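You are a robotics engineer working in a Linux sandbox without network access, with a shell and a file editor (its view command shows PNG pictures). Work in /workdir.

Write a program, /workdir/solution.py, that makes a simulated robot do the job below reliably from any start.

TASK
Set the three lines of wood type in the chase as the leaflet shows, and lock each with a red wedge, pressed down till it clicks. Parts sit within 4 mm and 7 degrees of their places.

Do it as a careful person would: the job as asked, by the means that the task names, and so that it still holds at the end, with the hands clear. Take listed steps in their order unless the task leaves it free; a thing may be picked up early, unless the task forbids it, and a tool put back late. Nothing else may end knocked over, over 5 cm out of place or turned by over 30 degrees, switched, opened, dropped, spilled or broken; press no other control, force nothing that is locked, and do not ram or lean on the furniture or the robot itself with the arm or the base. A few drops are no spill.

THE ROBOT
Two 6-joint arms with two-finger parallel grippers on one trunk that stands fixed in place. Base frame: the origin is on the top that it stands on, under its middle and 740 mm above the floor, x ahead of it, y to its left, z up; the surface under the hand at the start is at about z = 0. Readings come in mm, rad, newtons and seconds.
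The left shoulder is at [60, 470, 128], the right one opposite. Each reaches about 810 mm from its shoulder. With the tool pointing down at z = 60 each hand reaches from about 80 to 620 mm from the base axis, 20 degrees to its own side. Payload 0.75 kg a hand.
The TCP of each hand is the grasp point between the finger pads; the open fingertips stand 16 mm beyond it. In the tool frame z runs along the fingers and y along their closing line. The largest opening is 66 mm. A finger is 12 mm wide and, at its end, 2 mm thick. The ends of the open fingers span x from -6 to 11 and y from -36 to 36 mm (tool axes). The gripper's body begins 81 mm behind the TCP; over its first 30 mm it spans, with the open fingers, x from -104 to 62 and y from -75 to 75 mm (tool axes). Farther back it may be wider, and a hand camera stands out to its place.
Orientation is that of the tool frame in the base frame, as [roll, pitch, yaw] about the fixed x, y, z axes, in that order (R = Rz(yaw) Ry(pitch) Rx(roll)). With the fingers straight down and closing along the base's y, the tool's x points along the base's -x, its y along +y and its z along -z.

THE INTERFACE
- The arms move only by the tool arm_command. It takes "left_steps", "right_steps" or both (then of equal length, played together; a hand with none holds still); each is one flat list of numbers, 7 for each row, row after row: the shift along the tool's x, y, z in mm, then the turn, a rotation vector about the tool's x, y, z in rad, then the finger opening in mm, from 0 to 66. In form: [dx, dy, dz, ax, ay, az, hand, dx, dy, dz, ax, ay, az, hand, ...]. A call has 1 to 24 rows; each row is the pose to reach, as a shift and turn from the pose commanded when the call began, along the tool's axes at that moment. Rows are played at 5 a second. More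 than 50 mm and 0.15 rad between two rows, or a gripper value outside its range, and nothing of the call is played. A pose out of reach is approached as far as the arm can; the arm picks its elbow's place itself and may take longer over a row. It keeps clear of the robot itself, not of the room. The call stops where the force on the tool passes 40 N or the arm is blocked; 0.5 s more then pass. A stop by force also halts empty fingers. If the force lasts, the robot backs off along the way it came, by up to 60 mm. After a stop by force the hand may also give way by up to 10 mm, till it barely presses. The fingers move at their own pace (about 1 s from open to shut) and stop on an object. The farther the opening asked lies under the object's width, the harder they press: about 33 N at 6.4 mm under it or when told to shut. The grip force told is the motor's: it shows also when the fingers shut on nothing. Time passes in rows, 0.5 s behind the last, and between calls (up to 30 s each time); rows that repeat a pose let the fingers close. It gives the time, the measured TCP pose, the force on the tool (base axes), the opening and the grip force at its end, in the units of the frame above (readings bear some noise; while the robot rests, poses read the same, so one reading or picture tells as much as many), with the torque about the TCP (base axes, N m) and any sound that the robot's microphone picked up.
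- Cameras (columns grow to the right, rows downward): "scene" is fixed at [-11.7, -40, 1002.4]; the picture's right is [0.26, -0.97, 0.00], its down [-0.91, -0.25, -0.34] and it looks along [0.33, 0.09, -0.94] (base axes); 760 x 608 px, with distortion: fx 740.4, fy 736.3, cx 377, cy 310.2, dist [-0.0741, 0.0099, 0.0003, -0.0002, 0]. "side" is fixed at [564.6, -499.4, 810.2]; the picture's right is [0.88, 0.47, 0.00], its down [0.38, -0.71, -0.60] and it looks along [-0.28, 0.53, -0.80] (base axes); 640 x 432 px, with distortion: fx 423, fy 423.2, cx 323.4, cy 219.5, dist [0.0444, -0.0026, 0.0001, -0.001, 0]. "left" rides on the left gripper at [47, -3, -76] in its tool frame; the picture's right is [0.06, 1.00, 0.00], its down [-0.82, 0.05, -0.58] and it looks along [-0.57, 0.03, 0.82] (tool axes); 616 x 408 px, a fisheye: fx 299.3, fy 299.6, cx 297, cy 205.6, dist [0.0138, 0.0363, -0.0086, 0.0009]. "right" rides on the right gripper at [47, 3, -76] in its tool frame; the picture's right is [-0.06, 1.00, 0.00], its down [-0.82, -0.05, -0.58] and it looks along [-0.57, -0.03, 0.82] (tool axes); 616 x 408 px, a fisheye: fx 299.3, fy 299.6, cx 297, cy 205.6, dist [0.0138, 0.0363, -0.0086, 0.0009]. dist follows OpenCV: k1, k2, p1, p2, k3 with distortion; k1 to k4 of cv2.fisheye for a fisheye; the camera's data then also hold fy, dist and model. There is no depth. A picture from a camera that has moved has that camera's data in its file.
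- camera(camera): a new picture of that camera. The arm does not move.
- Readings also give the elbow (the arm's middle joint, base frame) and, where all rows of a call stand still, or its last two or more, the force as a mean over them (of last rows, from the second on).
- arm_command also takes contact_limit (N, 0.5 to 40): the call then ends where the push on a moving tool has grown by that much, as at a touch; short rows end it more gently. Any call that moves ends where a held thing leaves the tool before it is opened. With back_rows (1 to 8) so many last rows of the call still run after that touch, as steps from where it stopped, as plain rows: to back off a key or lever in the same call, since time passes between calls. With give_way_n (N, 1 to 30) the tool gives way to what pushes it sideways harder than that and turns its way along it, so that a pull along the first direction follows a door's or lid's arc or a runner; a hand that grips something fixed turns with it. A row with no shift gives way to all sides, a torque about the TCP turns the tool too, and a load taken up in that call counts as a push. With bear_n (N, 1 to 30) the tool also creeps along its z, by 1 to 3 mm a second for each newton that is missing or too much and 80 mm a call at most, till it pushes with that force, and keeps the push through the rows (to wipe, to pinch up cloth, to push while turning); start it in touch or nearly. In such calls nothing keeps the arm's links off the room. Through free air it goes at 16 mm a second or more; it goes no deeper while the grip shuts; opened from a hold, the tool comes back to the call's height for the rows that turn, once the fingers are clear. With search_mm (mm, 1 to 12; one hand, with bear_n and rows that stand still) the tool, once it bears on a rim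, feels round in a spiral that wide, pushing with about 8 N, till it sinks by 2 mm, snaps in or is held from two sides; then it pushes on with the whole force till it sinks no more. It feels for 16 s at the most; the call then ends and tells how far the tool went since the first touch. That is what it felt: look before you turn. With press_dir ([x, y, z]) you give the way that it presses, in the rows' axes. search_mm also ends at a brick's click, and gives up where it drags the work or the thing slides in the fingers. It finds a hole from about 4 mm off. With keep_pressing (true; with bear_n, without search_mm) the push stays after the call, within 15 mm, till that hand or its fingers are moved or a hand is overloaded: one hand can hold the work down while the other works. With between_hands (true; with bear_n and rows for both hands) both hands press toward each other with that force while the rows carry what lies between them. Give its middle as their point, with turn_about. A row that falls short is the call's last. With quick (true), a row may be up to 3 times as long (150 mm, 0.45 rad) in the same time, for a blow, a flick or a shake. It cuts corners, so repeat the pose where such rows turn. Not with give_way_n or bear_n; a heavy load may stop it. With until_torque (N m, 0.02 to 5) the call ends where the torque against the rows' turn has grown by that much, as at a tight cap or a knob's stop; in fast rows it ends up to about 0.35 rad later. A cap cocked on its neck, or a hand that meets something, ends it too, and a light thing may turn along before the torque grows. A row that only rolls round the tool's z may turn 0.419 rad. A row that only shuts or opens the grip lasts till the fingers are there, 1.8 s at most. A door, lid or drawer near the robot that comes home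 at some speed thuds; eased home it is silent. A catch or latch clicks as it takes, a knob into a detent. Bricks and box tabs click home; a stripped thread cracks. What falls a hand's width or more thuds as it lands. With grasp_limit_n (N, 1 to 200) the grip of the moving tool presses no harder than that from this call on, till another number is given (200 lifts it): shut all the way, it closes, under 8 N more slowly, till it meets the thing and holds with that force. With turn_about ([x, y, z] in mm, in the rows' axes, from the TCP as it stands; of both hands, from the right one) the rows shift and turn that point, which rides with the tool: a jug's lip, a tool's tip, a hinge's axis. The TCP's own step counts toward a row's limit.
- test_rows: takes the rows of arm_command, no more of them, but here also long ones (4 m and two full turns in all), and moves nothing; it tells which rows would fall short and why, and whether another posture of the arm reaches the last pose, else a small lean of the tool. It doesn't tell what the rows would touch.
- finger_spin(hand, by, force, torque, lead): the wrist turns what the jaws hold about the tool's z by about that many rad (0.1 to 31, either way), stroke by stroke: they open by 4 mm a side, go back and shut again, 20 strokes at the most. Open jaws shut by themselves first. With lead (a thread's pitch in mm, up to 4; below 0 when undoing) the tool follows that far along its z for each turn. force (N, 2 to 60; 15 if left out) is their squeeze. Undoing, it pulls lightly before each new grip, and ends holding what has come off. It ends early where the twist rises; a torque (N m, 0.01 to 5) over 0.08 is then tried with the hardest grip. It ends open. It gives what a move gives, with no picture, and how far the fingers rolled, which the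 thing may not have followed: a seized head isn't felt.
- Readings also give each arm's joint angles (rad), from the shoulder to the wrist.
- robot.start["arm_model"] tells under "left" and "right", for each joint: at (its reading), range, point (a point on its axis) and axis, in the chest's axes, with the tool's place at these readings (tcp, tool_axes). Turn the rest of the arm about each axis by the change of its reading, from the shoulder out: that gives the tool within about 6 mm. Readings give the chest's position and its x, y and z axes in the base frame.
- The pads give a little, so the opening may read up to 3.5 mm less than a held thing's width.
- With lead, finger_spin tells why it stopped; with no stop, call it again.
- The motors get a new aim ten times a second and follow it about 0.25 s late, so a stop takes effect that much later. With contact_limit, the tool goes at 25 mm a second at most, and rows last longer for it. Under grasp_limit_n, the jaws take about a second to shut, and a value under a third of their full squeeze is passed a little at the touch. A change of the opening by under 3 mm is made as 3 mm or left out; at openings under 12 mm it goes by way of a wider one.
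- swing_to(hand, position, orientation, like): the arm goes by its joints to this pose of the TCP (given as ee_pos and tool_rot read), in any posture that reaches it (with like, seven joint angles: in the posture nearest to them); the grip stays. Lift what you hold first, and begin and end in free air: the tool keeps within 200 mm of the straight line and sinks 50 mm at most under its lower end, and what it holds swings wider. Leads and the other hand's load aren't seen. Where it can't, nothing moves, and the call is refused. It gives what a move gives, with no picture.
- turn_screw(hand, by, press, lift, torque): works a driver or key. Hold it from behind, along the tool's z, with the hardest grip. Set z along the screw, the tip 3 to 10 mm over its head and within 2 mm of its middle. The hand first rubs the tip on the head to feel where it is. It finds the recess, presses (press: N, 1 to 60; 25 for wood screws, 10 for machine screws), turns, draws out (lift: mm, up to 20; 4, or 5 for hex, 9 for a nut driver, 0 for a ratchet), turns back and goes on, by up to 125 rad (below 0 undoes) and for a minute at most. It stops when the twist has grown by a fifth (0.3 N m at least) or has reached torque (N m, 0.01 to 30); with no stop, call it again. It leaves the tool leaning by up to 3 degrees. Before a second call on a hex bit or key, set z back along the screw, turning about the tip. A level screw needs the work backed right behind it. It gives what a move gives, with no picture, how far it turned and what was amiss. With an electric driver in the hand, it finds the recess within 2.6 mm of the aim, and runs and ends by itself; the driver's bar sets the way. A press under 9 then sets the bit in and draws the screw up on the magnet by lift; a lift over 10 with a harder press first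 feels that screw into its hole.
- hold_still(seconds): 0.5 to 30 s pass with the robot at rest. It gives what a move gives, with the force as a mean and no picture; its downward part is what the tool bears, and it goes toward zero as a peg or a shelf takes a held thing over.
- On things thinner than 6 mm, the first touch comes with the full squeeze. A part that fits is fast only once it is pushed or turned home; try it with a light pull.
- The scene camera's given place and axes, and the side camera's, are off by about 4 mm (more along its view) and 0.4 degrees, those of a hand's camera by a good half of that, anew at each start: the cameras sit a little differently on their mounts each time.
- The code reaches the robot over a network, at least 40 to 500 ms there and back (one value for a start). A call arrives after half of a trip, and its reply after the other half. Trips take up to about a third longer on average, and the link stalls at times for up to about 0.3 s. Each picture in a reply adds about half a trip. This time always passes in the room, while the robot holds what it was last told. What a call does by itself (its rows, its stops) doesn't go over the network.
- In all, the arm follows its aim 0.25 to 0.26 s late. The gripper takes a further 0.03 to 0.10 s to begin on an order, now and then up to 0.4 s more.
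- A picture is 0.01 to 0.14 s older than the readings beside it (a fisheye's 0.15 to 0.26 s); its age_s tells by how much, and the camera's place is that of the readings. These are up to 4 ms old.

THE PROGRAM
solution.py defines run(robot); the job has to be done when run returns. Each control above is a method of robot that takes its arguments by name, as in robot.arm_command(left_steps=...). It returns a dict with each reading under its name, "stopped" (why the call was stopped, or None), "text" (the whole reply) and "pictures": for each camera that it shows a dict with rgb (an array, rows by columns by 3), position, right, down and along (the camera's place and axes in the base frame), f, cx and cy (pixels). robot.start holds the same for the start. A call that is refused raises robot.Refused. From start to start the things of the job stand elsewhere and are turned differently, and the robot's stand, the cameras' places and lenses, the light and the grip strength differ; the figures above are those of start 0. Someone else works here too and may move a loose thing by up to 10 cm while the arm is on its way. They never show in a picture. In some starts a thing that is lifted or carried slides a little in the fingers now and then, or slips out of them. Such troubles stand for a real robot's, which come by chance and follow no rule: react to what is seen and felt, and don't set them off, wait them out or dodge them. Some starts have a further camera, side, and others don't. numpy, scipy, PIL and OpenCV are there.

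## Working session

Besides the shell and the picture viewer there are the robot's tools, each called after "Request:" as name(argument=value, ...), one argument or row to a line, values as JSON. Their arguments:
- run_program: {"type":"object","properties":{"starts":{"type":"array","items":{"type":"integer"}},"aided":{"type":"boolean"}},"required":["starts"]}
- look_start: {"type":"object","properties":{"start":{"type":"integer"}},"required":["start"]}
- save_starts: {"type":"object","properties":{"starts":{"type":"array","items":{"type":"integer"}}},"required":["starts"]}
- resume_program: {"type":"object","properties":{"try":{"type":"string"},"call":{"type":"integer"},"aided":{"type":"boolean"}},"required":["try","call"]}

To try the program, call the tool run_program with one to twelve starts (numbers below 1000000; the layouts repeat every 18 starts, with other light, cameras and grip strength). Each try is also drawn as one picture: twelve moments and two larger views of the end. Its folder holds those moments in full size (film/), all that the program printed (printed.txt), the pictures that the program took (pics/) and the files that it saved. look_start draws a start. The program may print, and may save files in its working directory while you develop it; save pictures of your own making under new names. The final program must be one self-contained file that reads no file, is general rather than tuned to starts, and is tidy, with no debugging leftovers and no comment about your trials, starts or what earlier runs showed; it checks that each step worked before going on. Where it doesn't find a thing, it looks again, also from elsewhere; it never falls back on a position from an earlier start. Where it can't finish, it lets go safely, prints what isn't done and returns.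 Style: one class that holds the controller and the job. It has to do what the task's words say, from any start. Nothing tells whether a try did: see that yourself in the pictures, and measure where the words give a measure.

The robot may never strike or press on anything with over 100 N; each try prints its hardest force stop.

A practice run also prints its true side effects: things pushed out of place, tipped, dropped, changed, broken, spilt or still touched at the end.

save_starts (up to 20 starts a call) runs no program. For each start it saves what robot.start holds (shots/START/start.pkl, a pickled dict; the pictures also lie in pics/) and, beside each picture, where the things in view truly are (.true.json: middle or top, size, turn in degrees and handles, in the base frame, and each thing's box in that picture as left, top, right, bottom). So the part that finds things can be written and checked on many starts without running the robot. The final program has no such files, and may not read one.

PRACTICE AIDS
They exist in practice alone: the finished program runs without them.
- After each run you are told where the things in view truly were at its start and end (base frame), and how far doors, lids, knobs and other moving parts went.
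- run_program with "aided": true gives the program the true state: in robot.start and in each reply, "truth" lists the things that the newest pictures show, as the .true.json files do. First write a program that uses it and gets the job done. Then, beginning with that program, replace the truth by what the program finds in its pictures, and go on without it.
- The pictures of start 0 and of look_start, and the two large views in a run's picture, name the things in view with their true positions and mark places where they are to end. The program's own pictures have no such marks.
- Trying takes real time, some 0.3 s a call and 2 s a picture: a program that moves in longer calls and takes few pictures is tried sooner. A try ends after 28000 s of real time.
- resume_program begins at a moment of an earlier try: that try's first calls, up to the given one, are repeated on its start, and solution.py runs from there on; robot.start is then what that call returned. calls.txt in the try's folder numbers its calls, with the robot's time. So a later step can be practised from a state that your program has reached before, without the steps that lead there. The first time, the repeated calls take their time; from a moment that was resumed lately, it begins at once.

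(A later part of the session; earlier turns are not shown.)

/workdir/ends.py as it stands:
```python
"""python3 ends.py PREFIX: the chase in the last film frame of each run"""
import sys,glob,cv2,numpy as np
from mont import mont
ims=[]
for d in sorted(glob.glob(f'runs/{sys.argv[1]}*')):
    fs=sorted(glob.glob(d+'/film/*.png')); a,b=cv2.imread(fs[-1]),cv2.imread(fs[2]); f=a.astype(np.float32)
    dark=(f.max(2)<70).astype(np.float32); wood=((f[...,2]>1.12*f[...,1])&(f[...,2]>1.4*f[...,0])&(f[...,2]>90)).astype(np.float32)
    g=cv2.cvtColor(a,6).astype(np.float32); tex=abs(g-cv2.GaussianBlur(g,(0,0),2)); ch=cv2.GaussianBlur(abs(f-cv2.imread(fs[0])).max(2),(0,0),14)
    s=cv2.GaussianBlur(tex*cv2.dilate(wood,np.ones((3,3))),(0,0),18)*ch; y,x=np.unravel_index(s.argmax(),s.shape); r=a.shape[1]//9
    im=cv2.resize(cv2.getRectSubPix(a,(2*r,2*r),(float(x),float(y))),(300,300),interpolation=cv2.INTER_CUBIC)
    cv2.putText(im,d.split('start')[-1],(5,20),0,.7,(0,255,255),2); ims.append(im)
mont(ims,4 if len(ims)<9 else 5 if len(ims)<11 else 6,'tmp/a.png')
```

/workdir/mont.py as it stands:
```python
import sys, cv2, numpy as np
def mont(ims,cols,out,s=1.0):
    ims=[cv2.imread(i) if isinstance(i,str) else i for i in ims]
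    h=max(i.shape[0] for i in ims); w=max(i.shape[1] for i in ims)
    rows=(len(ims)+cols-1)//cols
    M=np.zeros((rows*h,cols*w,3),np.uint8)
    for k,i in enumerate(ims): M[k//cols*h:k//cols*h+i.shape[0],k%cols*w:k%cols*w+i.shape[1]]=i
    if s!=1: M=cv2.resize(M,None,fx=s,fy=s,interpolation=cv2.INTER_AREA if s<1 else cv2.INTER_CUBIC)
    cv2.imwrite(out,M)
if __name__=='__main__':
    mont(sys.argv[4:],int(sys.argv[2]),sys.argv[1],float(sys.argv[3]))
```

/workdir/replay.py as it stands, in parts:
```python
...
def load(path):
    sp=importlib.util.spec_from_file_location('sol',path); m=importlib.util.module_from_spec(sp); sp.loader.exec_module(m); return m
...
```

View /workdir/runs/031_start345681/film.png

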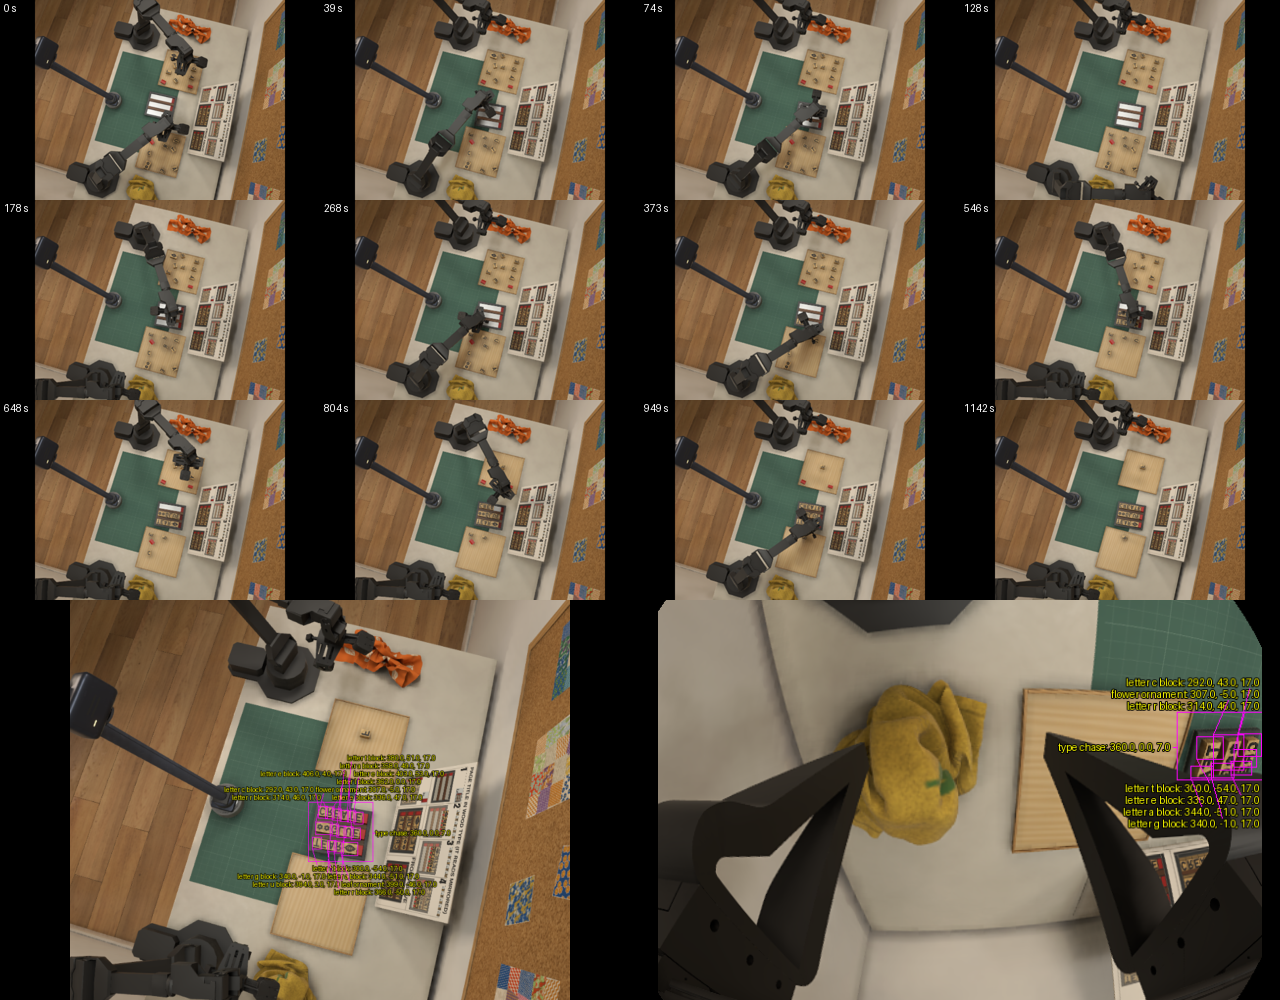

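View /workdir/runs/031_start567892/film.png

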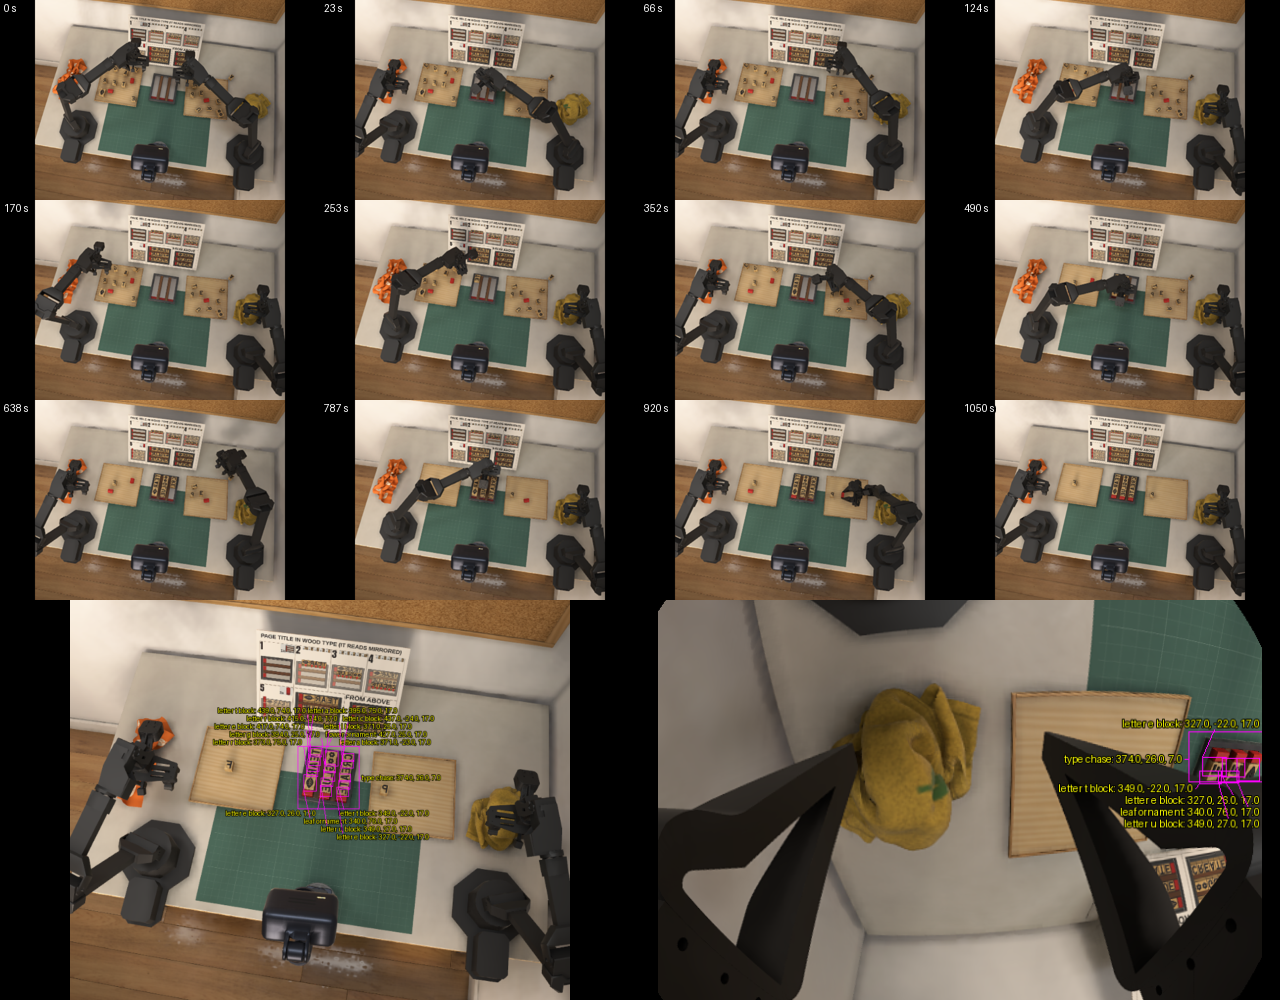

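View /workdir/runs/031_start90006/film.png

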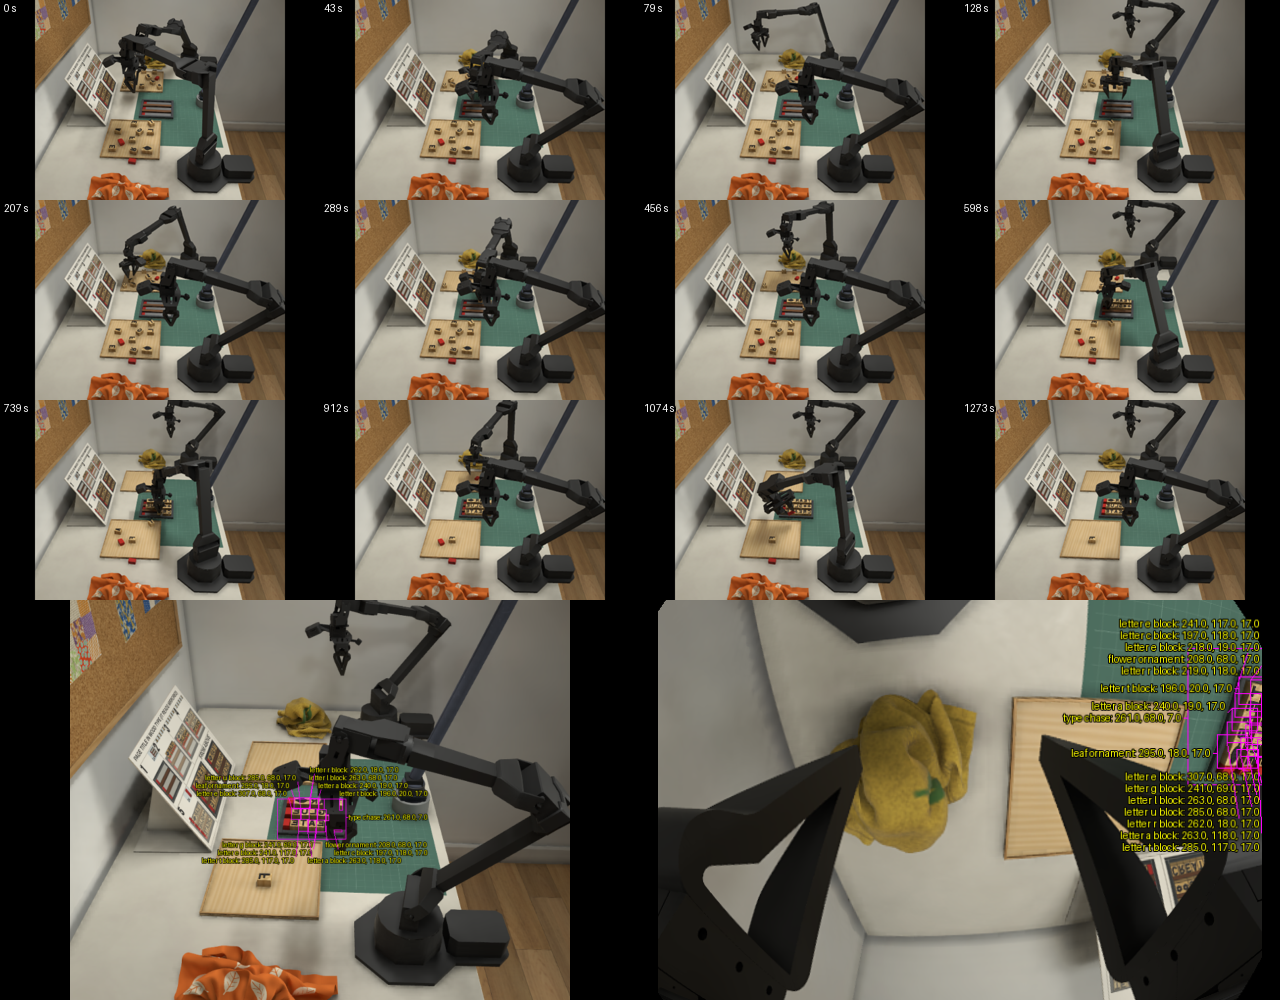

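```bash
cd /workdir && head -30 runs/031_start345681/calls.txt; ls runs/031_start345681/pics | head -30; for s in 90030 222223 422222 622221 822220 922229 20010 139999 309092 509091 709090 890909; do echo -n "$s:$((s%18)):$(ls runs | grep -c "start$s\$") "; done
```

```text
1 4.5 s arm_command
2 8.4 s arm_command
3 8.5 s camera
4 8.8 s camera
5 9.2 s camera
6 9.5 s camera
7 12.9 s arm_command
8 16.0 s arm_command
9 16.1 s camera
10 20.6 s arm_command
11 20.8 s camera
12 26.4 s arm_command
13 26.5 s camera
14 30.5 s arm_command
15 33.9 s arm_command
16 34.1 s camera
17 38.8 s arm_command
18 39.0 s camera
19 43.9 s arm_command
20 48.1 s arm_command
21 48.3 s camera
22 53.2 s arm_command
23 57.5 s arm_command
24 57.6 s camera
25 63.2 s arm_command
26 63.3 s camera
27 63.7 s camera
28 68.9 s arm_command
29 69.1 s camera
30 74.0 s arm_command
000_left.json
000_left.png
000_right.json
000_right.png
000_scene.json
000_scene.png
000_side.json
000_side.png
004_scene.json
004_scene.png
005_scene.json
005_scene.png
006_scene.json
006_scene.png
007_right.json
007_right.png
011_right.json
011_right.png
013_right.json
013_right.png
016_right.json
016_right.png
020_right.json
020_right.png
022_right.json
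022_right.png
027_right.json
027_right.png
031_right.json
031_right.png
90030:12:0 222223:13:0 422222:14:0 622221:15:0 822220:16:0 922229:17:0 20010:12:0 139999:13:0 309092:14:0 509091:15:0 709090:16:0 890909:17:0 
```

Request:
run_program(
  starts=[90030,222223,422222,622221,822220,922229,20010,139999,309092,509091,709090,890909],
  aided=false,
)

```text
start 90030: the program ran to its end; ended at 1053 s after 520 calls; force stops 0; side effects: none; picture: runs/032_start90030/film.png
truly, at the start (base frame, mm): type chase middle [351.0, 47.0, 7.0], turned 85.0 degrees; letter t block middle [462.0, -209.0, 18.0], turned -84.0 degrees; letter e block middle [332.0, 282.0, 18.0], turned 100.0 degrees; letter a block middle [294.0, -180.0, 18.0], turned -12.0 degrees; letter r block middle [364.0, 381.0, 18.0], turned -82.0 degrees; leaf ornament middle [288.0, 380.0, 18.0], turned -5.0 degrees; flower ornament middle [407.0, -204.0, 18.0], turned -25.0 degrees; letter g block middle [375.0, 255.0, 18.0], turned 5.0 degrees; letter l block middle [281.0, 265.0, 18.0], turned -90.0 degrees; letter u block middle [341.0, -201.0, 18.0], turned 109.0 degrees; letter e block middle [265.0, -128.0, 18.0], turned 57.0 degrees; letter c block middle [450.0, -318.0, 18.0], turned -161.0 degrees; letter r block middle [289.0, -241.0, 18.0], turned 11.0 degrees; letter e block middle [434.0, 319.0, 18.0], turned 41.0 degrees; letter a block middle [434.0, 240.0, 18.0], turned -71.0 degrees; letter t block middle [305.0, 204.0, 18.0], turned 118.0 degrees
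truly, at the end (base frame, mm): type chase middle [351.0, 47.0, 7.0], turned 85.0 degrees; letter t block middle [399.0, 19.0, 17.0], turned 85.0 degrees; letter e block middle [305.0, 93.0, 17.0], turned 85.0 degrees; letter a block middle [401.0, 40.0, 17.0], turned 85.0 degrees; letter r block middle [301.0, 49.0, 17.0], turned 85.0 degrees; leaf ornament middle [299.0, 16.0, 17.0], turned 85.0 degrees; flower ornament middle [356.0, 100.0, 17.0], turned 85.0 degrees; letter g block middle [352.0, 67.0, 17.0], turned 85.0 degrees; letter l block middle [350.0, 45.0, 17.0], turned 85.0 degrees; letter u block middle [348.0, 23.0, 17.0], turned 85.0 degrees; letter e block middle [402.0, 63.0, 17.0], turned 85.0 degrees; letter c block middle [406.0, 107.0, 17.0], turned 85.0 degrees; letter r block middle [404.0, 85.0, 17.0], turned 85.0 degrees; letter e block middle [347.0, 1.0, 17.0], turned 85.0 degrees; letter a block middle [304.0, 71.0, 17.0], turned 85.0 degrees; letter t block middle [307.0, 115.0, 17.0], turned 85.0 degrees

start 222223: the program ran to its end; ended at 1070 s after 518 calls; force stops 0; side effects: none; picture: runs/032_start222223/film.png
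truly, at the start (base frame, mm): type chase middle [306.0, 34.0, 7.0], turned 54.0 degrees; letter t block middle [434.0, -198.0, 18.0], turned -97.0 degrees; letter e block middle [414.0, 398.0, 18.0], turned 85.0 degrees; letter a block middle [364.0, -193.0, 18.0], turned -98.0 degrees; letter r block middle [464.0, 188.0, 18.0], turned 87.0 degrees; leaf ornament middle [288.0, 380.0, 18.0], turned -5.0 degrees; flower ornament middle [347.0, -282.0, 18.0], turned -132.0 degrees; letter g block middle [431.0, 325.0, 18.0], turned -92.0 degrees; letter l block middle [324.0, 248.0, 18.0], turned 36.0 degrees; letter u block middle [318.0, -200.0, 18.0], turned -14.0 degrees; letter e block middle [432.0, -242.0, 18.0], turned 179.0 degrees; letter c block middle [434.0, -309.0, 18.0], turned -84.0 degrees; letter r block middle [283.0, -252.0, 18.0], turned -62.0 degrees; letter e block middle [285.0, 314.0, 18.0], turned 163.0 degrees; letter a block middle [378.0, 204.0, 18.0], turned -176.0 degrees; letter t block middle [386.0, 278.0, 18.0], turned 82.0 degrees
truly, at the end (base frame, mm): type chase middle [306.0, 34.0, 7.0], turned 54.0 degrees; letter t block middle [332.0, -14.0, 17.0], turned 54.0 degrees; letter e block middle [291.0, 97.0, 17.0], turned 54.0 degrees; letter a block middle [345.0, 4.0, 17.0], turned 54.0 degrees; letter r block middle [265.0, 62.0, 17.0], turned 54.0 degrees; leaf ornament middle [246.0, 35.0, 17.0], turned 54.0 degrees; flower ornament middle [337.0, 77.0, 17.0], turned -126.0 degrees; letter g block middle [318.0, 50.0, 17.0], turned 54.0 degrees; letter l block middle [305.0, 33.0, 17.0], turned 54.0 degrees; letter u block middle [292.0, 14.0, 17.0], turned 54.0 degrees; letter e block middle [319.0, -32.0, 17.0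], turned 54.0 degrees; letter c block middle [384.0, 56.0, 17.0], turned 54.0 degrees; letter r block middle [371.0, 39.0, 17.0], turned 54.0 degrees; letter e block middle [358.0, 21.0, 17.0], turned 54.0 degrees; letter a block middle [278.0, 80.0, 17.0], turned 54.0 degrees; letter t block middle [305.0, 115.0, 17.0], turned 54.0 degrees

start 422222: the program ran to its end; ended at 1113 s after 536 calls; force stops 0; side effects: none; picture: runs/032_start422222/film.png
truly, at the start (base frame, mm): type chase middle [338.0, -63.0, 7.0], turned 70.0 degrees; letter t block middle [299.0, -352.0, 18.0], turned 124.0 degrees; letter e block middle [457.0, 286.0, 18.0], turned 78.0 degrees; letter a block middle [395.0, -293.0, 18.0], turned 157.0 degrees; letter r block middle [364.0, 281.0, 18.0], turned -82.0 degrees; leaf ornament middle [288.0, 279.0, 18.0], turned -5.0 degrees; flower ornament middle [359.0, -356.0, 18.0], turned 9.0 degrees; letter g block middle [329.0, 143.0, 18.0], turned 34.0 degrees; letter l block middle [440.0, 220.0, 18.0], turned 151.0 degrees; letter u block middle [433.0, -239.0, 18.0], turned -94.0 degrees; letter e block middle [456.0, -299.0, 18.0], turned 44.0 degrees; letter c block middle [258.0, -417.0, 18.0], turned -2.0 degrees; letter r block middle [258.0, -224.0, 18.0], turned 162.0 degrees; letter e block middle [277.0, 91.0, 18.0], turned 81.0 degrees; letter a block middle [423.0, 123.0, 18.0], turned 104.0 degrees; letter t block middle [334.0, 93.0, 18.0], turned 23.0 degrees
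truly, at the end (base frame, mm): type chase middle [338.0, -63.0, 7.0], turned 70.0 degrees; letter t block middle [377.0, -102.0, 17.0], turned 70.0 degrees; letter e block middle [306.0, -6.0, 17.0], turned 70.0 degrees; letter a block middle [299.0, -27.0, 17.0], turned 70.0 degrees; letter r block middle [399.0, -40.0, 17.0], turned 70.0 degrees; leaf ornament middle [279.0, -79.0, 17.0], turned 70.0 degrees; flower ornament middle [356.0, -13.0, 17.0], turned 70.0 degrees; letter g block middle [344.0, -44.0, 17.0], turned 70.0 degrees; letter l block middle [337.0, -64.0, 17.0], turned 70.0 degrees; letter u block middle [330.0, -85.0, 17.0], turned 70.0 degrees; letter e block middle [391.0, -60.0, 17.0], turned 70.0 degrees; letter c block middle [407.0, -19.0, 17.0], turned 70.0 degrees; letter r block middle [291.0, -48.0, 17.0], turned 70.0 degrees; letter e block middle [369.0, -123.0, 17.0], turned 70.0 degrees; letter a block middle [384.0, -81.0, 17.0], turned 70.0 degrees; letter t block middle [314.0, 14.0, 17.0], turned 70.0 degrees

start 622221: the program ran to its end; ended at 1402 s after 577 calls; force stops 0; side effects: none; picture: runs/032_start622221/film.png
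truly, at the start (base frame, mm): type chase middle [297.0, 42.0, 7.0], turned -162.0 degrees; letter t block middle [418.0, -181.0, 18.0], turned 68.0 degrees; letter e block middle [409.0, 333.0, 18.0], turned -31.0 degrees; letter a block middle [363.0, -194.0, 18.0], turned -98.0 degrees; letter r block middle [345.0, 395.0, 18.0], turned 2.0 degrees; leaf ornament middle [288.0, 379.0, 18.0], turned -5.0 degrees; flower ornament middle [359.0, -256.0, 18.0], turned 9.0 degrees; letter g block middle [303.0, 219.0, 18.0], turned -135.0 degrees; letter l block middle [281.0, 265.0, 18.0], turned -90.0 degrees; letter u block middle [452.0, -124.0, 18.0], turned -165.0 degrees; letter e block middle [454.0, -265.0, 18.0], turned -73.0 degrees; letter c block middle [408.0, -289.0, 18.0], turned 4.0 degrees; letter r block middle [258.0, -276.0, 18.0], turned 66.0 degrees; letter e block middle [350.0, 210.0, 18.0], turned -86.0 degrees; letter a block middle [454.0, 250.0, 18.0], turned 108.0 degrees; letter t block middle [332.0, 266.0, 18.0], turned 107.0 degrees
truly, at the end (base frame, mm): type chase middle [297.0, 43.0, 7.0], turned -162.0 degrees; letter t block middle [251.0, -24.0, 17.0], turned -162.0 degrees; letter e block middle [263.0, 84.0, 17.0], turned -162.0 degrees; letter a block middle [293.0, -11.0, 17.0], turned -162.0 degrees; letter r block middle [242.0, 77.0, 17.0], turned -162.0 degrees; leaf ornament middle [346.0, 6.0, 17.0], turned -162.0 degrees; flower ornament middle [247.0, 26.0, 17.0], turned 18.0 degrees; letter g block middle [278.0, 36.0, 17.0], turned -162.0 degrees; letter l block middle [299.0, 43.0, 17.0], turned -162.0 degrees; letter u block middle [320.0, 50.0, 17.0], turned -162.0 degrees; letter e block middle [325.0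, 104.0, 17.0], turned -162.0 degrees; letter c block middle [221.0, 70.0, 17.0], turned -162.0 degrees; letter r block middle [314.0, -4.0, 17.0], turned -162.0 degrees; letter e block middle [341.0, 57.0, 17.0], turned -162.0 degrees; letter a block middle [284.0, 90.0, 17.0], turned -162.0 degrees; letter t block middle [305.0, 97.0, 17.0], turned -162.0 degrees

start 822220: the program ran to its end; ended at 1039 s after 529 calls; force stops 0; side effects: none; picture: runs/032_start822220/film.png
truly, at the start (base frame, mm): type chase middle [263.0, 36.0, 7.0], turned -78.0 degrees; letter t block middle [359.0, -316.0, 18.0], turned 69.0 degrees; letter e block middle [374.0, 267.0, 18.0], turned -88.0 degrees; letter a block middle [292.0, -302.0, 18.0], turned 76.0 degrees; letter r block middle [499.0, 325.0, 12.0], turned 178.0 degrees; leaf ornament middle [288.0, 379.0, 18.0], turned -5.0 degrees; flower ornament middle [359.0, -256.0, 18.0], turned 9.0 degrees; letter g block middle [368.0, 360.0, 18.0], turned 88.0 degrees; letter l block middle [290.0, 285.0, 18.0], turned 95.0 degrees; letter u block middle [409.0, -126.0, 18.0], turned 133.0 degrees; letter e block middle [368.0, -204.0, 18.0], turned 146.0 degrees; letter c block middle [301.0, -230.0, 18.0], turned -6.0 degrees; letter r block middle [267.0, -168.0, 18.0], turned 12.0 degrees; letter e block middle [363.0, 211.0, 18.0], turned -99.0 degrees; letter a block middle [431.0, 267.0, 18.0], turned -99.0 degrees; letter t block middle [317.0, 206.0, 18.0], turned 91.0 degrees
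truly, at the end (base frame, mm): type chase middle [263.0, 36.0, 7.0], turned -78.0 degrees; letter t block middle [325.0, -17.0, 17.0], turned -78.0 degrees; letter e block middle [205.0, 71.0, 17.0], turned -79.0 degrees; letter a block middle [215.0, 28.0, 17.0], turned -78.0 degrees; letter r block middle [224.0, -15.0, 17.0], turned -78.0 degrees; leaf ornament middle [305.0, 80.0, 17.0], turned -78.0 degrees; flower ornament middle [274.0, -16.0, 17.0], turned -78.0 degrees; letter g block middle [268.0, 17.0, 17.0], turned -78.0 degrees; letter l block middle [263.0, 38.0, 17.0], turned -78.0 degrees; letter u block middle [258.0, 60.0, 17.0], turned -76.0 degrees; letter e block middle [320.0, 5.0, 17.0], turned -78.0 degrees; letter c block middle [227.0, -37.0, 17.0], turned -78.0 degrees; letter r block middle [311.0, 48.0, 17.0], turned -78.0 degrees; letter e block middle [254.0, 82.0, 17.0], turned -76.0 degrees; letter a block middle [316.0, 26.0, 17.0], turned -78.0 degrees; letter t block middle [210.0, 49.0, 17.0], turned -78.0 degrees

start 922229: the program ran to its end; ended at 1128 s after 540 calls; force stops 0; side effects: none; picture: runs/032_start922229/film.png
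truly, at the start (base frame, mm): type chase middle [307.0, 43.0, 7.0], turned 171.0 degrees; letter t block middle [458.0, -201.0, 18.0], turned 152.0 degrees; letter e block middle [460.0, 398.0, 18.0], turned 22.0 degrees; letter a block middle [284.0, -215.0, 18.0], turned 50.0 degrees; letter r block middle [305.0, 215.0, 18.0], turned 111.0 degrees; leaf ornament middle [288.0, 379.0, 18.0], turned -5.0 degrees; flower ornament middle [357.0, -243.0, 18.0], turned 109.0 degrees; letter g block middle [343.0, 367.0, 18.0], turned -96.0 degrees; letter l block middle [281.0, 265.0, 18.0], turned -90.0 degrees; letter u block middle [433.0, -139.0, 18.0], turned -94.0 degrees; letter e block middle [447.0, -306.0, 18.0], turned -97.0 degrees; letter c block middle [383.0, -320.0, 18.0], turned 162.0 degrees; letter r block middle [271.0, -166.0, 18.0], turned 171.0 degrees; letter e block middle [347.0, 265.0, 18.0], turned -111.0 degrees; letter a block middle [427.0, 277.0, 18.0], turned -69.0 degrees; letter t block middle [328.0, 431.0, 12.0], turned -90.0 degrees
truly, at the end (base frame, mm): type chase middle [307.0, 43.0, 7.0], turned 171.0 degrees; letter t block middle [237.0, 4.0, 17.0], turned 171.0 degrees; letter e block middle [354.0, 36.0, 17.0], turned 172.0 degrees; letter a block middle [280.0, -3.0, 17.0], turned 171.0 degrees; letter r block middle [273.0, 98.0, 17.0], turned 171.0 degrees; leaf ornament middle [335.0, -11.0, 17.0], turned 171.0 degrees; flower ornament middle [255.0, 51.0, 17.0], turned -9.0 degrees; letter g block middle [288.0, 46.0, 17.0], turned 171.0 degrees; letter l block middle [310.0, 42.0, 17.0], turned 171.0 degrees; letter u block middle [331.0, 39.0, 17.0], turned 172.0 degrees; letter e block middle [361.0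, 85.0, 17.0], turned 171.0 degrees; letter c block middle [251.0, 101.0, 17.0], turned 171.0 degrees; letter r block middle [302.0, -6.0, 17.0], turned 171.0 degrees; letter e block middle [295.0, 94.0, 17.0], turned 171.0 degrees; letter a block middle [317.0, 92.0, 17.0], turned 171.0 degrees; letter t block middle [339.0, 89.0, 17.0], turned 171.0 degrees

start 20010: the program ran to its end; ended at 1076 s after 533 calls; force stops 0; side effects: none; picture: runs/032_start20010/film.png
truly, at the start (base frame, mm): type chase middle [351.0, 47.0, 7.0], turned 85.0 degrees; letter t block middle [462.0, -209.0, 18.0], turned -84.0 degrees; letter e block middle [332.0, 282.0, 18.0], turned 100.0 degrees; letter a block middle [294.0, -180.0, 18.0], turned -12.0 degrees; letter r block middle [364.0, 381.0, 18.0], turned -82.0 degrees; leaf ornament middle [288.0, 380.0, 18.0], turned -5.0 degrees; flower ornament middle [407.0, -204.0, 18.0], turned -25.0 degrees; letter g block middle [375.0, 255.0, 18.0], turned 5.0 degrees; letter l block middle [281.0, 265.0, 18.0], turned -90.0 degrees; letter u block middle [341.0, -201.0, 18.0], turned 109.0 degrees; letter e block middle [265.0, -128.0, 18.0], turned 57.0 degrees; letter c block middle [450.0, -318.0, 18.0], turned -161.0 degrees; letter r block middle [289.0, -241.0, 18.0], turned 11.0 degrees; letter e block middle [434.0, 319.0, 18.0], turned 41.0 degrees; letter a block middle [434.0, 240.0, 18.0], turned -71.0 degrees; letter t block middle [305.0, 204.0, 18.0], turned 118.0 degrees
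truly, at the end (base frame, mm): type chase middle [351.0, 47.0, 7.0], turned 85.0 degrees; letter t block middle [399.0, 18.0, 17.0], turned 85.0 degrees; letter e block middle [305.0, 93.0, 17.0], turned 85.0 degrees; letter a block middle [400.0, 41.0, 17.0], turned 85.0 degrees; letter r block middle [301.0, 49.0, 17.0], turned 85.0 degrees; leaf ornament middle [298.0, 16.0, 17.0], turned 85.0 degrees; flower ornament middle [356.0, 100.0, 17.0], turned 85.0 degrees; letter g block middle [353.0, 67.0, 17.0], turned 85.0 degrees; letter l block middle [351.0, 45.0, 17.0], turned 85.0 degrees; letter u block middle [349.0, 23.0, 17.0], turned 85.0 degrees; letter e block middle [397.0, -4.0, 17.0], turned 86.0 degrees; letter c block middle [406.0, 107.0, 17.0], turned 85.0 degrees; letter r block middle [404.0, 85.0, 17.0], turned 85.0 degrees; letter e block middle [347.0, 1.0, 17.0], turned 85.0 degrees; letter a block middle [303.0, 71.0, 17.0], turned 85.0 degrees; letter t block middle [308.0, 115.0, 17.0], turned 85.0 degrees

start 139999: the program ran to its end; ended at 1084 s after 516 calls; force stops 0; side effects: none; picture: runs/032_start139999/film.png
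truly, at the start (base frame, mm): type chase middle [306.0, 34.0, 7.0], turned 54.0 degrees; letter t block middle [434.0, -198.0, 18.0], turned -97.0 degrees; letter e block middle [414.0, 398.0, 18.0], turned 85.0 degrees; letter a block middle [364.0, -193.0, 18.0], turned -98.0 degrees; letter r block middle [464.0, 188.0, 18.0], turned 87.0 degrees; leaf ornament middle [288.0, 380.0, 18.0], turned -5.0 degrees; flower ornament middle [347.0, -282.0, 18.0], turned -132.0 degrees; letter g block middle [431.0, 325.0, 18.0], turned -92.0 degrees; letter l block middle [324.0, 248.0, 18.0], turned 36.0 degrees; letter u block middle [318.0, -200.0, 18.0], turned -14.0 degrees; letter e block middle [432.0, -242.0, 18.0], turned 179.0 degrees; letter c block middle [434.0, -309.0, 18.0], turned -84.0 degrees; letter r block middle [283.0, -252.0, 18.0], turned -62.0 degrees; letter e block middle [285.0, 314.0, 18.0], turned 163.0 degrees; letter a block middle [378.0, 204.0, 18.0], turned -176.0 degrees; letter t block middle [386.0, 278.0, 18.0], turned 82.0 degrees
truly, at the end (base frame, mm): type chase middle [306.0, 34.0, 7.0], turned 54.0 degrees; letter t block middle [331.0, -14.0, 17.0], turned 53.0 degrees; letter e block middle [291.0, 97.0, 17.0], turned 54.0 degrees; letter a block middle [345.0, 3.0, 17.0], turned 54.0 degrees; letter r block middle [265.0, 62.0, 17.0], turned 54.0 degrees; leaf ornament middle [245.0, 36.0, 17.0], turned 54.0 degrees; flower ornament middle [337.0, 77.0, 17.0], turned -126.0 degrees; letter g block middle [318.0, 50.0, 17.0], turned 54.0 degrees; letter l block middle [305.0, 32.0, 17.0], turned 54.0 degrees; letter u block middle [292.0, 15.0, 17.0], turned 54.0 degrees; letter e block middle [319.0, -33.0, 17.0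], turned 53.0 degrees; letter c block middle [383.0, 57.0, 17.0], turned 54.0 degrees; letter r block middle [371.0, 39.0, 17.0], turned 54.0 degrees; letter e block middle [357.0, 22.0, 17.0], turned 54.0 degrees; letter a block middle [278.0, 80.0, 17.0], turned 54.0 degrees; letter t block middle [304.0, 116.0, 17.0], turned 54.0 degrees

start 309092: the program ran to its end; ended at 1157 s after 523 calls; force stops 0; side effects: none; picture: runs/032_start309092/film.png
truly, at the start (base frame, mm): type chase middle [338.0, -63.0, 7.0], turned 70.0 degrees; letter t block middle [299.0, -352.0, 18.0], turned 124.0 degrees; letter e block middle [457.0, 286.0, 18.0], turned 78.0 degrees; letter a block middle [395.0, -293.0, 18.0], turned 157.0 degrees; letter r block middle [364.0, 281.0, 18.0], turned -82.0 degrees; leaf ornament middle [288.0, 279.0, 18.0], turned -5.0 degrees; flower ornament middle [359.0, -356.0, 18.0], turned 9.0 degrees; letter g block middle [329.0, 143.0, 18.0], turned 34.0 degrees; letter l block middle [440.0, 220.0, 18.0], turned 151.0 degrees; letter u block middle [433.0, -239.0, 18.0], turned -94.0 degrees; letter e block middle [456.0, -299.0, 18.0], turned 44.0 degrees; letter c block middle [258.0, -417.0, 18.0], turned -2.0 degrees; letter r block middle [258.0, -224.0, 18.0], turned 162.0 degrees; letter e block middle [277.0, 91.0, 18.0], turned 81.0 degrees; letter a block middle [423.0, 123.0, 18.0], turned 104.0 degrees; letter t block middle [334.0, 93.0, 18.0], turned 23.0 degrees
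truly, at the end (base frame, mm): type chase middle [338.0, -63.0, 7.0], turned 70.0 degrees; letter t block middle [377.0, -102.0, 17.0], turned 70.0 degrees; letter e block middle [305.0, -6.0, 17.0], turned 70.0 degrees; letter a block middle [299.0, -27.0, 17.0], turned 70.0 degrees; letter r block middle [399.0, -40.0, 17.0], turned 70.0 degrees; leaf ornament middle [280.0, -79.0, 17.0], turned 70.0 degrees; flower ornament middle [357.0, -13.0, 17.0], turned 70.0 degrees; letter g block middle [345.0, -44.0, 17.0], turned 70.0 degrees; letter l block middle [337.0, -64.0, 17.0], turned 70.0 degrees; letter u block middle [331.0, -85.0, 17.0], turned 70.0 degrees; letter e block middle [392.0, -60.0, 17.0], turned 70.0 degrees; letter c block middle [406.0, -19.0, 17.0], turned 70.0 degrees; letter r block middle [291.0, -48.0, 17.0], turned 70.0 degrees; letter e block middle [369.0, -122.0, 17.0], turned 70.0 degrees; letter a block middle [384.0, -81.0, 17.0], turned 70.0 degrees; letter t block middle [313.0, 15.0, 17.0], turned 70.0 degrees

start 509091: the program ran to its end; ended at 1053 s after 507 calls; force stops 0; side effects: none; picture: runs/032_start509091/film.png
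truly, at the start (base frame, mm): type chase middle [297.0, 43.0, 7.0], turned -162.0 degrees; letter t block middle [418.0, -181.0, 18.0], turned 68.0 degrees; letter e block middle [409.0, 333.0, 18.0], turned -31.0 degrees; letter a block middle [364.0, -193.0, 18.0], turned -98.0 degrees; letter r block middle [345.0, 395.0, 18.0], turned 2.0 degrees; leaf ornament middle [288.0, 380.0, 18.0], turned -5.0 degrees; flower ornament middle [359.0, -255.0, 18.0], turned 9.0 degrees; letter g block middle [303.0, 219.0, 18.0], turned -135.0 degrees; letter l block middle [281.0, 265.0, 18.0], turned -90.0 degrees; letter u block middle [452.0, -124.0, 18.0], turned -165.0 degrees; letter e block middle [454.0, -265.0, 18.0], turned -72.0 degrees; letter c block middle [408.0, -289.0, 18.0], turned 4.0 degrees; letter r block middle [258.0, -276.0, 18.0], turned 66.0 degrees; letter e block middle [350.0, 210.0, 18.0], turned -86.0 degrees; letter a block middle [454.0, 250.0, 18.0], turned 108.0 degrees; letter t block middle [332.0, 266.0, 18.0], turned 107.0 degrees
truly, at the end (base frame, mm): type chase middle [297.0, 42.0, 7.0], turned -162.0 degrees; letter t block middle [251.0, -24.0, 17.0], turned -162.0 degrees; letter e block middle [263.0, 83.0, 17.0], turned -162.0 degrees; letter a block middle [293.0, -11.0, 17.0], turned -162.0 degrees; letter r block middle [242.0, 77.0, 17.0], turned -162.0 degrees; leaf ornament middle [345.0, 6.0, 17.0], turned -162.0 degrees; flower ornament middle [246.0, 26.0, 17.0], turned 18.0 degrees; letter g block middle [278.0, 36.0, 17.0], turned -162.0 degrees; letter l block middle [299.0, 43.0, 17.0], turned -162.0 degrees; letter u block middle [320.0, 50.0, 17.0], turned -162.0 degrees; letter e block middle [326.0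, 104.0, 17.0], turned -163.0 degrees; letter c block middle [221.0, 70.0, 17.0], turned -162.0 degrees; letter r block middle [314.0, -4.0, 17.0], turned -162.0 degrees; letter e block middle [341.0, 56.0, 17.0], turned -162.0 degrees; letter a block middle [284.0, 90.0, 17.0], turned -162.0 degrees; letter t block middle [305.0, 97.0, 17.0], turned -162.0 degrees

start 709090: the program ran to its end; ended at 1043 s after 540 calls; force stops 0; side effects: none; picture: runs/032_start709090/film.png
truly, at the start (base frame, mm): type chase middle [263.0, 36.0, 7.0], turned -78.0 degrees; letter t block middle [359.0, -316.0, 18.0], turned 69.0 degrees; letter e block middle [374.0, 267.0, 18.0], turned -88.0 degrees; letter a block middle [292.0, -302.0, 18.0], turned 76.0 degrees; letter r block middle [499.0, 325.0, 12.0], turned 178.0 degrees; leaf ornament middle [288.0, 379.0, 18.0], turned -5.0 degrees; flower ornament middle [359.0, -256.0, 18.0], turned 9.0 degrees; letter g block middle [368.0, 360.0, 18.0], turned 88.0 degrees; letter l block middle [290.0, 285.0, 18.0], turned 95.0 degrees; letter u block middle [409.0, -126.0, 18.0], turned 133.0 degrees; letter e block middle [368.0, -204.0, 18.0], turned 146.0 degrees; letter c block middle [301.0, -230.0, 18.0], turned -6.0 degrees; letter r block middle [267.0, -168.0, 18.0], turned 12.0 degrees; letter e block middle [363.0, 211.0, 18.0], turned -99.0 degrees; letter a block middle [431.0, 267.0, 18.0], turned -99.0 degrees; letter t block middle [317.0, 206.0, 18.0], turned 91.0 degrees
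truly, at the end (base frame, mm): type chase middle [263.0, 36.0, 7.0], turned -78.0 degrees; letter t block middle [324.0, -17.0, 17.0], turned -78.0 degrees; letter e block middle [206.0, 71.0, 17.0], turned -78.0 degrees; letter a block middle [214.0, 28.0, 17.0], turned -78.0 degrees; letter r block middle [312.0, 48.0, 17.0], turned -78.0 degrees; leaf ornament middle [304.0, 81.0, 17.0], turned -78.0 degrees; flower ornament middle [273.0, -16.0, 17.0], turned -78.0 degrees; letter g block middle [268.0, 17.0, 17.0], turned -78.0 degrees; letter l block middle [262.0, 38.0, 17.0], turned -79.0 degrees; letter u block middle [258.0, 60.0, 17.0], turned -79.0 degrees; letter e block middle [219.0, 6.0, 17.0], turned -78.0 degrees; letter c block middle [228.0, -37.0, 17.0], turned -78.0 degrees; letter r block middle [223.0, -15.0, 17.0], turned -78.0 degrees; letter e block middle [254.0, 82.0, 17.0], turned -79.0 degrees; letter a block middle [316.0, 26.0, 17.0], turned -78.0 degrees; letter t block middle [211.0, 50.0, 17.0], turned -78.0 degrees

start 890909: the program ran to its end; ended at 1197 s after 589 calls; force stops 0; side effects: none; picture: runs/032_start890909/film.png
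truly, at the start (base frame, mm): type chase middle [307.0, 43.0, 7.0], turned 171.0 degrees; letter t block middle [458.0, -201.0, 18.0], turned 152.0 degrees; letter e block middle [460.0, 398.0, 18.0], turned 22.0 degrees; letter a block middle [284.0, -215.0, 18.0], turned 50.0 degrees; letter r block middle [305.0, 215.0, 18.0], turned 111.0 degrees; leaf ornament middle [288.0, 380.0, 18.0], turned -5.0 degrees; flower ornament middle [357.0, -243.0, 18.0], turned 109.0 degrees; letter g block middle [343.0, 367.0, 18.0], turned -96.0 degrees; letter l block middle [281.0, 265.0, 18.0], turned -90.0 degrees; letter u block middle [433.0, -139.0, 18.0], turned -93.0 degrees; letter e block middle [447.0, -306.0, 18.0], turned -97.0 degrees; letter c block middle [383.0, -320.0, 18.0], turned 162.0 degrees; letter r block middle [271.0, -166.0, 18.0], turned 171.0 degrees; letter e block middle [347.0, 265.0, 18.0], turned -111.0 degrees; letter a block middle [427.0, 277.0, 18.0], turned -69.0 degrees; letter t block middle [328.0, 431.0, 12.0], turned -90.0 degrees
truly, at the end (base frame, mm): type chase middle [308.0, 43.0, 7.0], turned 171.0 degrees; letter t block middle [237.0, 4.0, 17.0], turned 171.0 degrees; letter e block middle [295.0, 94.0, 17.0], turned 171.0 degrees; letter a block middle [280.0, -4.0, 17.0], turned 171.0 degrees; letter r block middle [273.0, 99.0, 17.0], turned 171.0 degrees; leaf ornament middle [335.0, -11.0, 17.0], turned 171.0 degrees; flower ornament middle [255.0, 51.0, 17.0], turned -9.0 degrees; letter g block middle [288.0, 46.0, 17.0], turned 171.0 degrees; letter l block middle [310.0, 43.0, 17.0], turned 171.0 degrees; letter u block middle [332.0, 40.0, 17.0], turned 171.0 degrees; letter e block middle [361.0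, 85.0, 17.0], turned 169.0 degrees; letter c block middle [252.0, 102.0, 17.0], turned 171.0 degrees; letter r block middle [302.0, -6.0, 17.0], turned 171.0 degrees; letter e block middle [353.0, 36.0, 17.0], turned 171.0 degrees; letter a block middle [317.0, 92.0, 17.0], turned 171.0 degrees; letter t block middle [339.0, 88.0, 17.0], turned 171.0 degrees
```

```bash
cd /workdir && cat > tmp/meas032.py <<'EOF'
import numpy as np
K="T E A R leaf flower G L U E C R E A T".split()
D={90030:"351 47 85|399 19 85|305 93 85|401 40 85|301 49 85|299 16 85|356 100 85|352 67 85|350 45 85|348 23 85|402 63 85|406 107 85|404 85 85|347 1 85|304 71 85|307 115 85",
222223:"306 34 54|332 -14 54|291 97 54|345 4 54|265 62 54|246 35 54|337 77 -126|318 50 54|305 33 54|292 14 54|319 -32 54|384 56 54|371 39 54|358 21 54|278 80 54|305 115 54",
422222:"338 -63 70|377 -102 70|306 -6 70|299 -27 70|399 -40 70|279 -79 70|356 -13 70|344 -44 70|337 -64 70|330 -85 70|391 -60 70|407 -19 70|291 -48 70|369 -123 70|384 -81 70|314 14 70",
622221:"297 43 -162|251 -24 -162|263 84 -162|293 -11 -162|242 77 -162|346 6 -162|247 26 18|278 36 -162|299 43 -162|320 50 -162|325 104 -162|221 70 -162|314 -4 -162|341 57 -162|284 90 -162|305 97 -162",
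822220:"263 36 -78|325 -17 -78|205 71 -79|215 28 -78|224 -15 -78|305 80 -78|274 -16 -78|268 17 -78|263 38 -78|258 60 -76|320 5 -78|227 -37 -78|311 48 -78|254 82 -76|316 26 -78|210 49 -78",
922229:"307 43 171|237 4 171|354 36 172|280 -3 171|273 98 171|335 -11 171|255 51 -9|288 46 171|310 42 171|331 39 172|361 85 171|251 101 171|302 -6 171|295 94 171|317 92 171|339 89 171",
20010:"351 47 85|399 18 85|305 93 85|400 41 85|301 49 85|298 16 85|356 100 85|353 67 85|351 45 85|349 23 85|397 -4 86|406 107 85|404 85 85|347 1 85|303 71 85|308 115 85",
139999:"306 34 54|331 -14 53|291 97 54|345 3 54|265 62 54|245 36 54|337 77 -126|318 50 54|305 32 54|292 15 54|319 -33 53|383 57 54|371 39 54|357 22 54|278 80 54|304 116 54",
309092:"338 -63 70|377 -102 70|305 -6 70|299 -27 70|399 -40 70|280 -79 70|357 -13 70|345 -44 70|337 -64 70|331 -85 70|392 -60 70|406 -19 70|291 -48 70|369 -122 70|384 -81 70|313 15 70",
509091:"297 42 -162|251 -24 -162|263 83 -162|293 -11 -162|242 77 -162|345 6 -162|246 26 18|278 36 -162|299 43 -162|320 50 -162|326 104 -163|221 70 -162|314 -4 -162|341 56 -162|284 90 -162|305 97 -162",
709090:"263 36 -78|324 -17 -78|206 71 -78|214 28 -78|312 48 -78|304 81 -78|273 -16 -78|268 17 -78|262 38 -79|258 60 -79|219 6 -78|228 -37 -78|223 -15 -78|254 82 -79|316 26 -78|211 50 -78",
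890909:"308 43 171|237 4 171|295 94 171|280 -4 171|273 99 171|335 -11 171|255 51 -9|288 46 171|310 43 171|332 40 171|361 85 169|252 102 171|302 -6 171|353 36 171|317 92 171|339 88 171"}
EOF
sed -n '/^L=/,$p' tmp/meas026.py >> tmp/meas032.py; python3 tmp/meas032.py
for d in runs/031_* runs/032_*; do echo "$d printed=$(wc -c < $d/printed.txt) $(md5sum < $d/solution.py | cut -c1-8) clicks=$(grep -ci click $d/calls.txt)"; done
python3 ends.py 032
python3 - <<'EOF'
import glob,json
for f in sorted(glob.glob('runs/031_start345681/pics/*_right.json'))[:9]:
    print(f[-14:], json.load(open(f))['position'])
EOF
grep -n "click" solution.py
```

```text
90030 worst 1.3 mm 0 deg 15 slots
222223 worst 1.2 mm 0 deg 15 slots
422222 worst 1.0 mm 0 deg 15 slots
622221 worst 1.1 mm 0 deg 15 slots
822220 worst 1.2 mm 2 deg 15 slots
922229 worst 1.7 mm 1 deg 15 slots
20010 worst 1.3 mm 1 deg 15 slots
139999 worst 1.4 mm 1 deg 15 slots
309092 worst 1.3 mm 0 deg 15 slots
509091 worst 1.1 mm 1 deg 15 slots
709090 worst 1.5 mm 1 deg 15 slots
890909 worst 1.5 mm 2 deg 15 slots
runs/031_start111121 printed=0 1ba2c09c clicks=0
runs/031_start14599 printed=0 1ba2c09c clicks=0
runs/031_start204812 printed=0 1ba2c09c clicks=0
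runs/031_start28604 printed=0 1ba2c09c clicks=0
runs/031_start345681 printed=0 1ba2c09c clicks=0
runs/031_start39999 printed=0 1ba2c09c clicks=0
runs/031_start52402 printed=0 1ba2c09c clicks=0
runs/031_start567892 printed=0 1ba2c09c clicks=0
runs/031_start66011 printed=0 1ba2c09c clicks=0
runs/031_start7002 printed=0 1ba2c09c clicks=0
runs/031_start777773 printed=0 1ba2c09c clicks=0
runs/031_start90006 printed=0 1ba2c09c clicks=0
runs/032_start139999 printed=0 1ba2c09c clicks=0
runs/032_start20010 printed=0 1ba2c09c clicks=0
runs/032_start222223 printed=0 1ba2c09c clicks=0
runs/032_start309092 printed=0 1ba2c09c clicks=0
runs/032_start422222 printed=0 1ba2c09c clicks=0
runs/032_start509091 printed=0 1ba2c09c clicks=0
runs/032_start622221 printed=0 1ba2c09c clicks=0
runs/032_start709090 printed=0 1ba2c09c clicks=0
runs/032_start822220 printed=0 1ba2c09c clicks=0
runs/032_start890909 printed=0 1ba2c09c clicks=0
runs/032_start90030 printed=0 1ba2c09c clicks=0
runs/032_start922229 printed=0 1ba2c09c clicks=0
000_right.json [294.5, -93.8, 288.6]
007_right.json [154.7, -428.8, 323.6]
011_right.json [276.1, -65.5, 195.8]
013_right.json [297.0, -1.2, 179.7]
016_right.json [332.4, 45.1, 155.5]
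020_right.json [248.8, 26.4, 164.1]
022_right.json [254.4, 82.3, 169.3]
027_right.json [365.0, -28.4, 189.3]
031_right.json [285.6, 54.2, 221.3]
656:        self.leaflet_y, self.home, self.attempt, self.clicked = 0.0, EYE, None, False
1144:        self.clicked |= any(sound in str(reply.get("heard")) for sound in ("snap", "click"))
1607:        self.clicked = False
1617:        slot.part, slot.done = part, wedge and self.clicked
1627:        """Pushes down from a pose, ever harder, till a wedge clicks."""
1630:            if self.clicked or arm.force[Z] > 32:
1813:            if slot.kind == "wedge" and not self.clicked:
1815:            slot.done = self.clicked if slot.kind == "wedge" else self.sits_well(slot)
```

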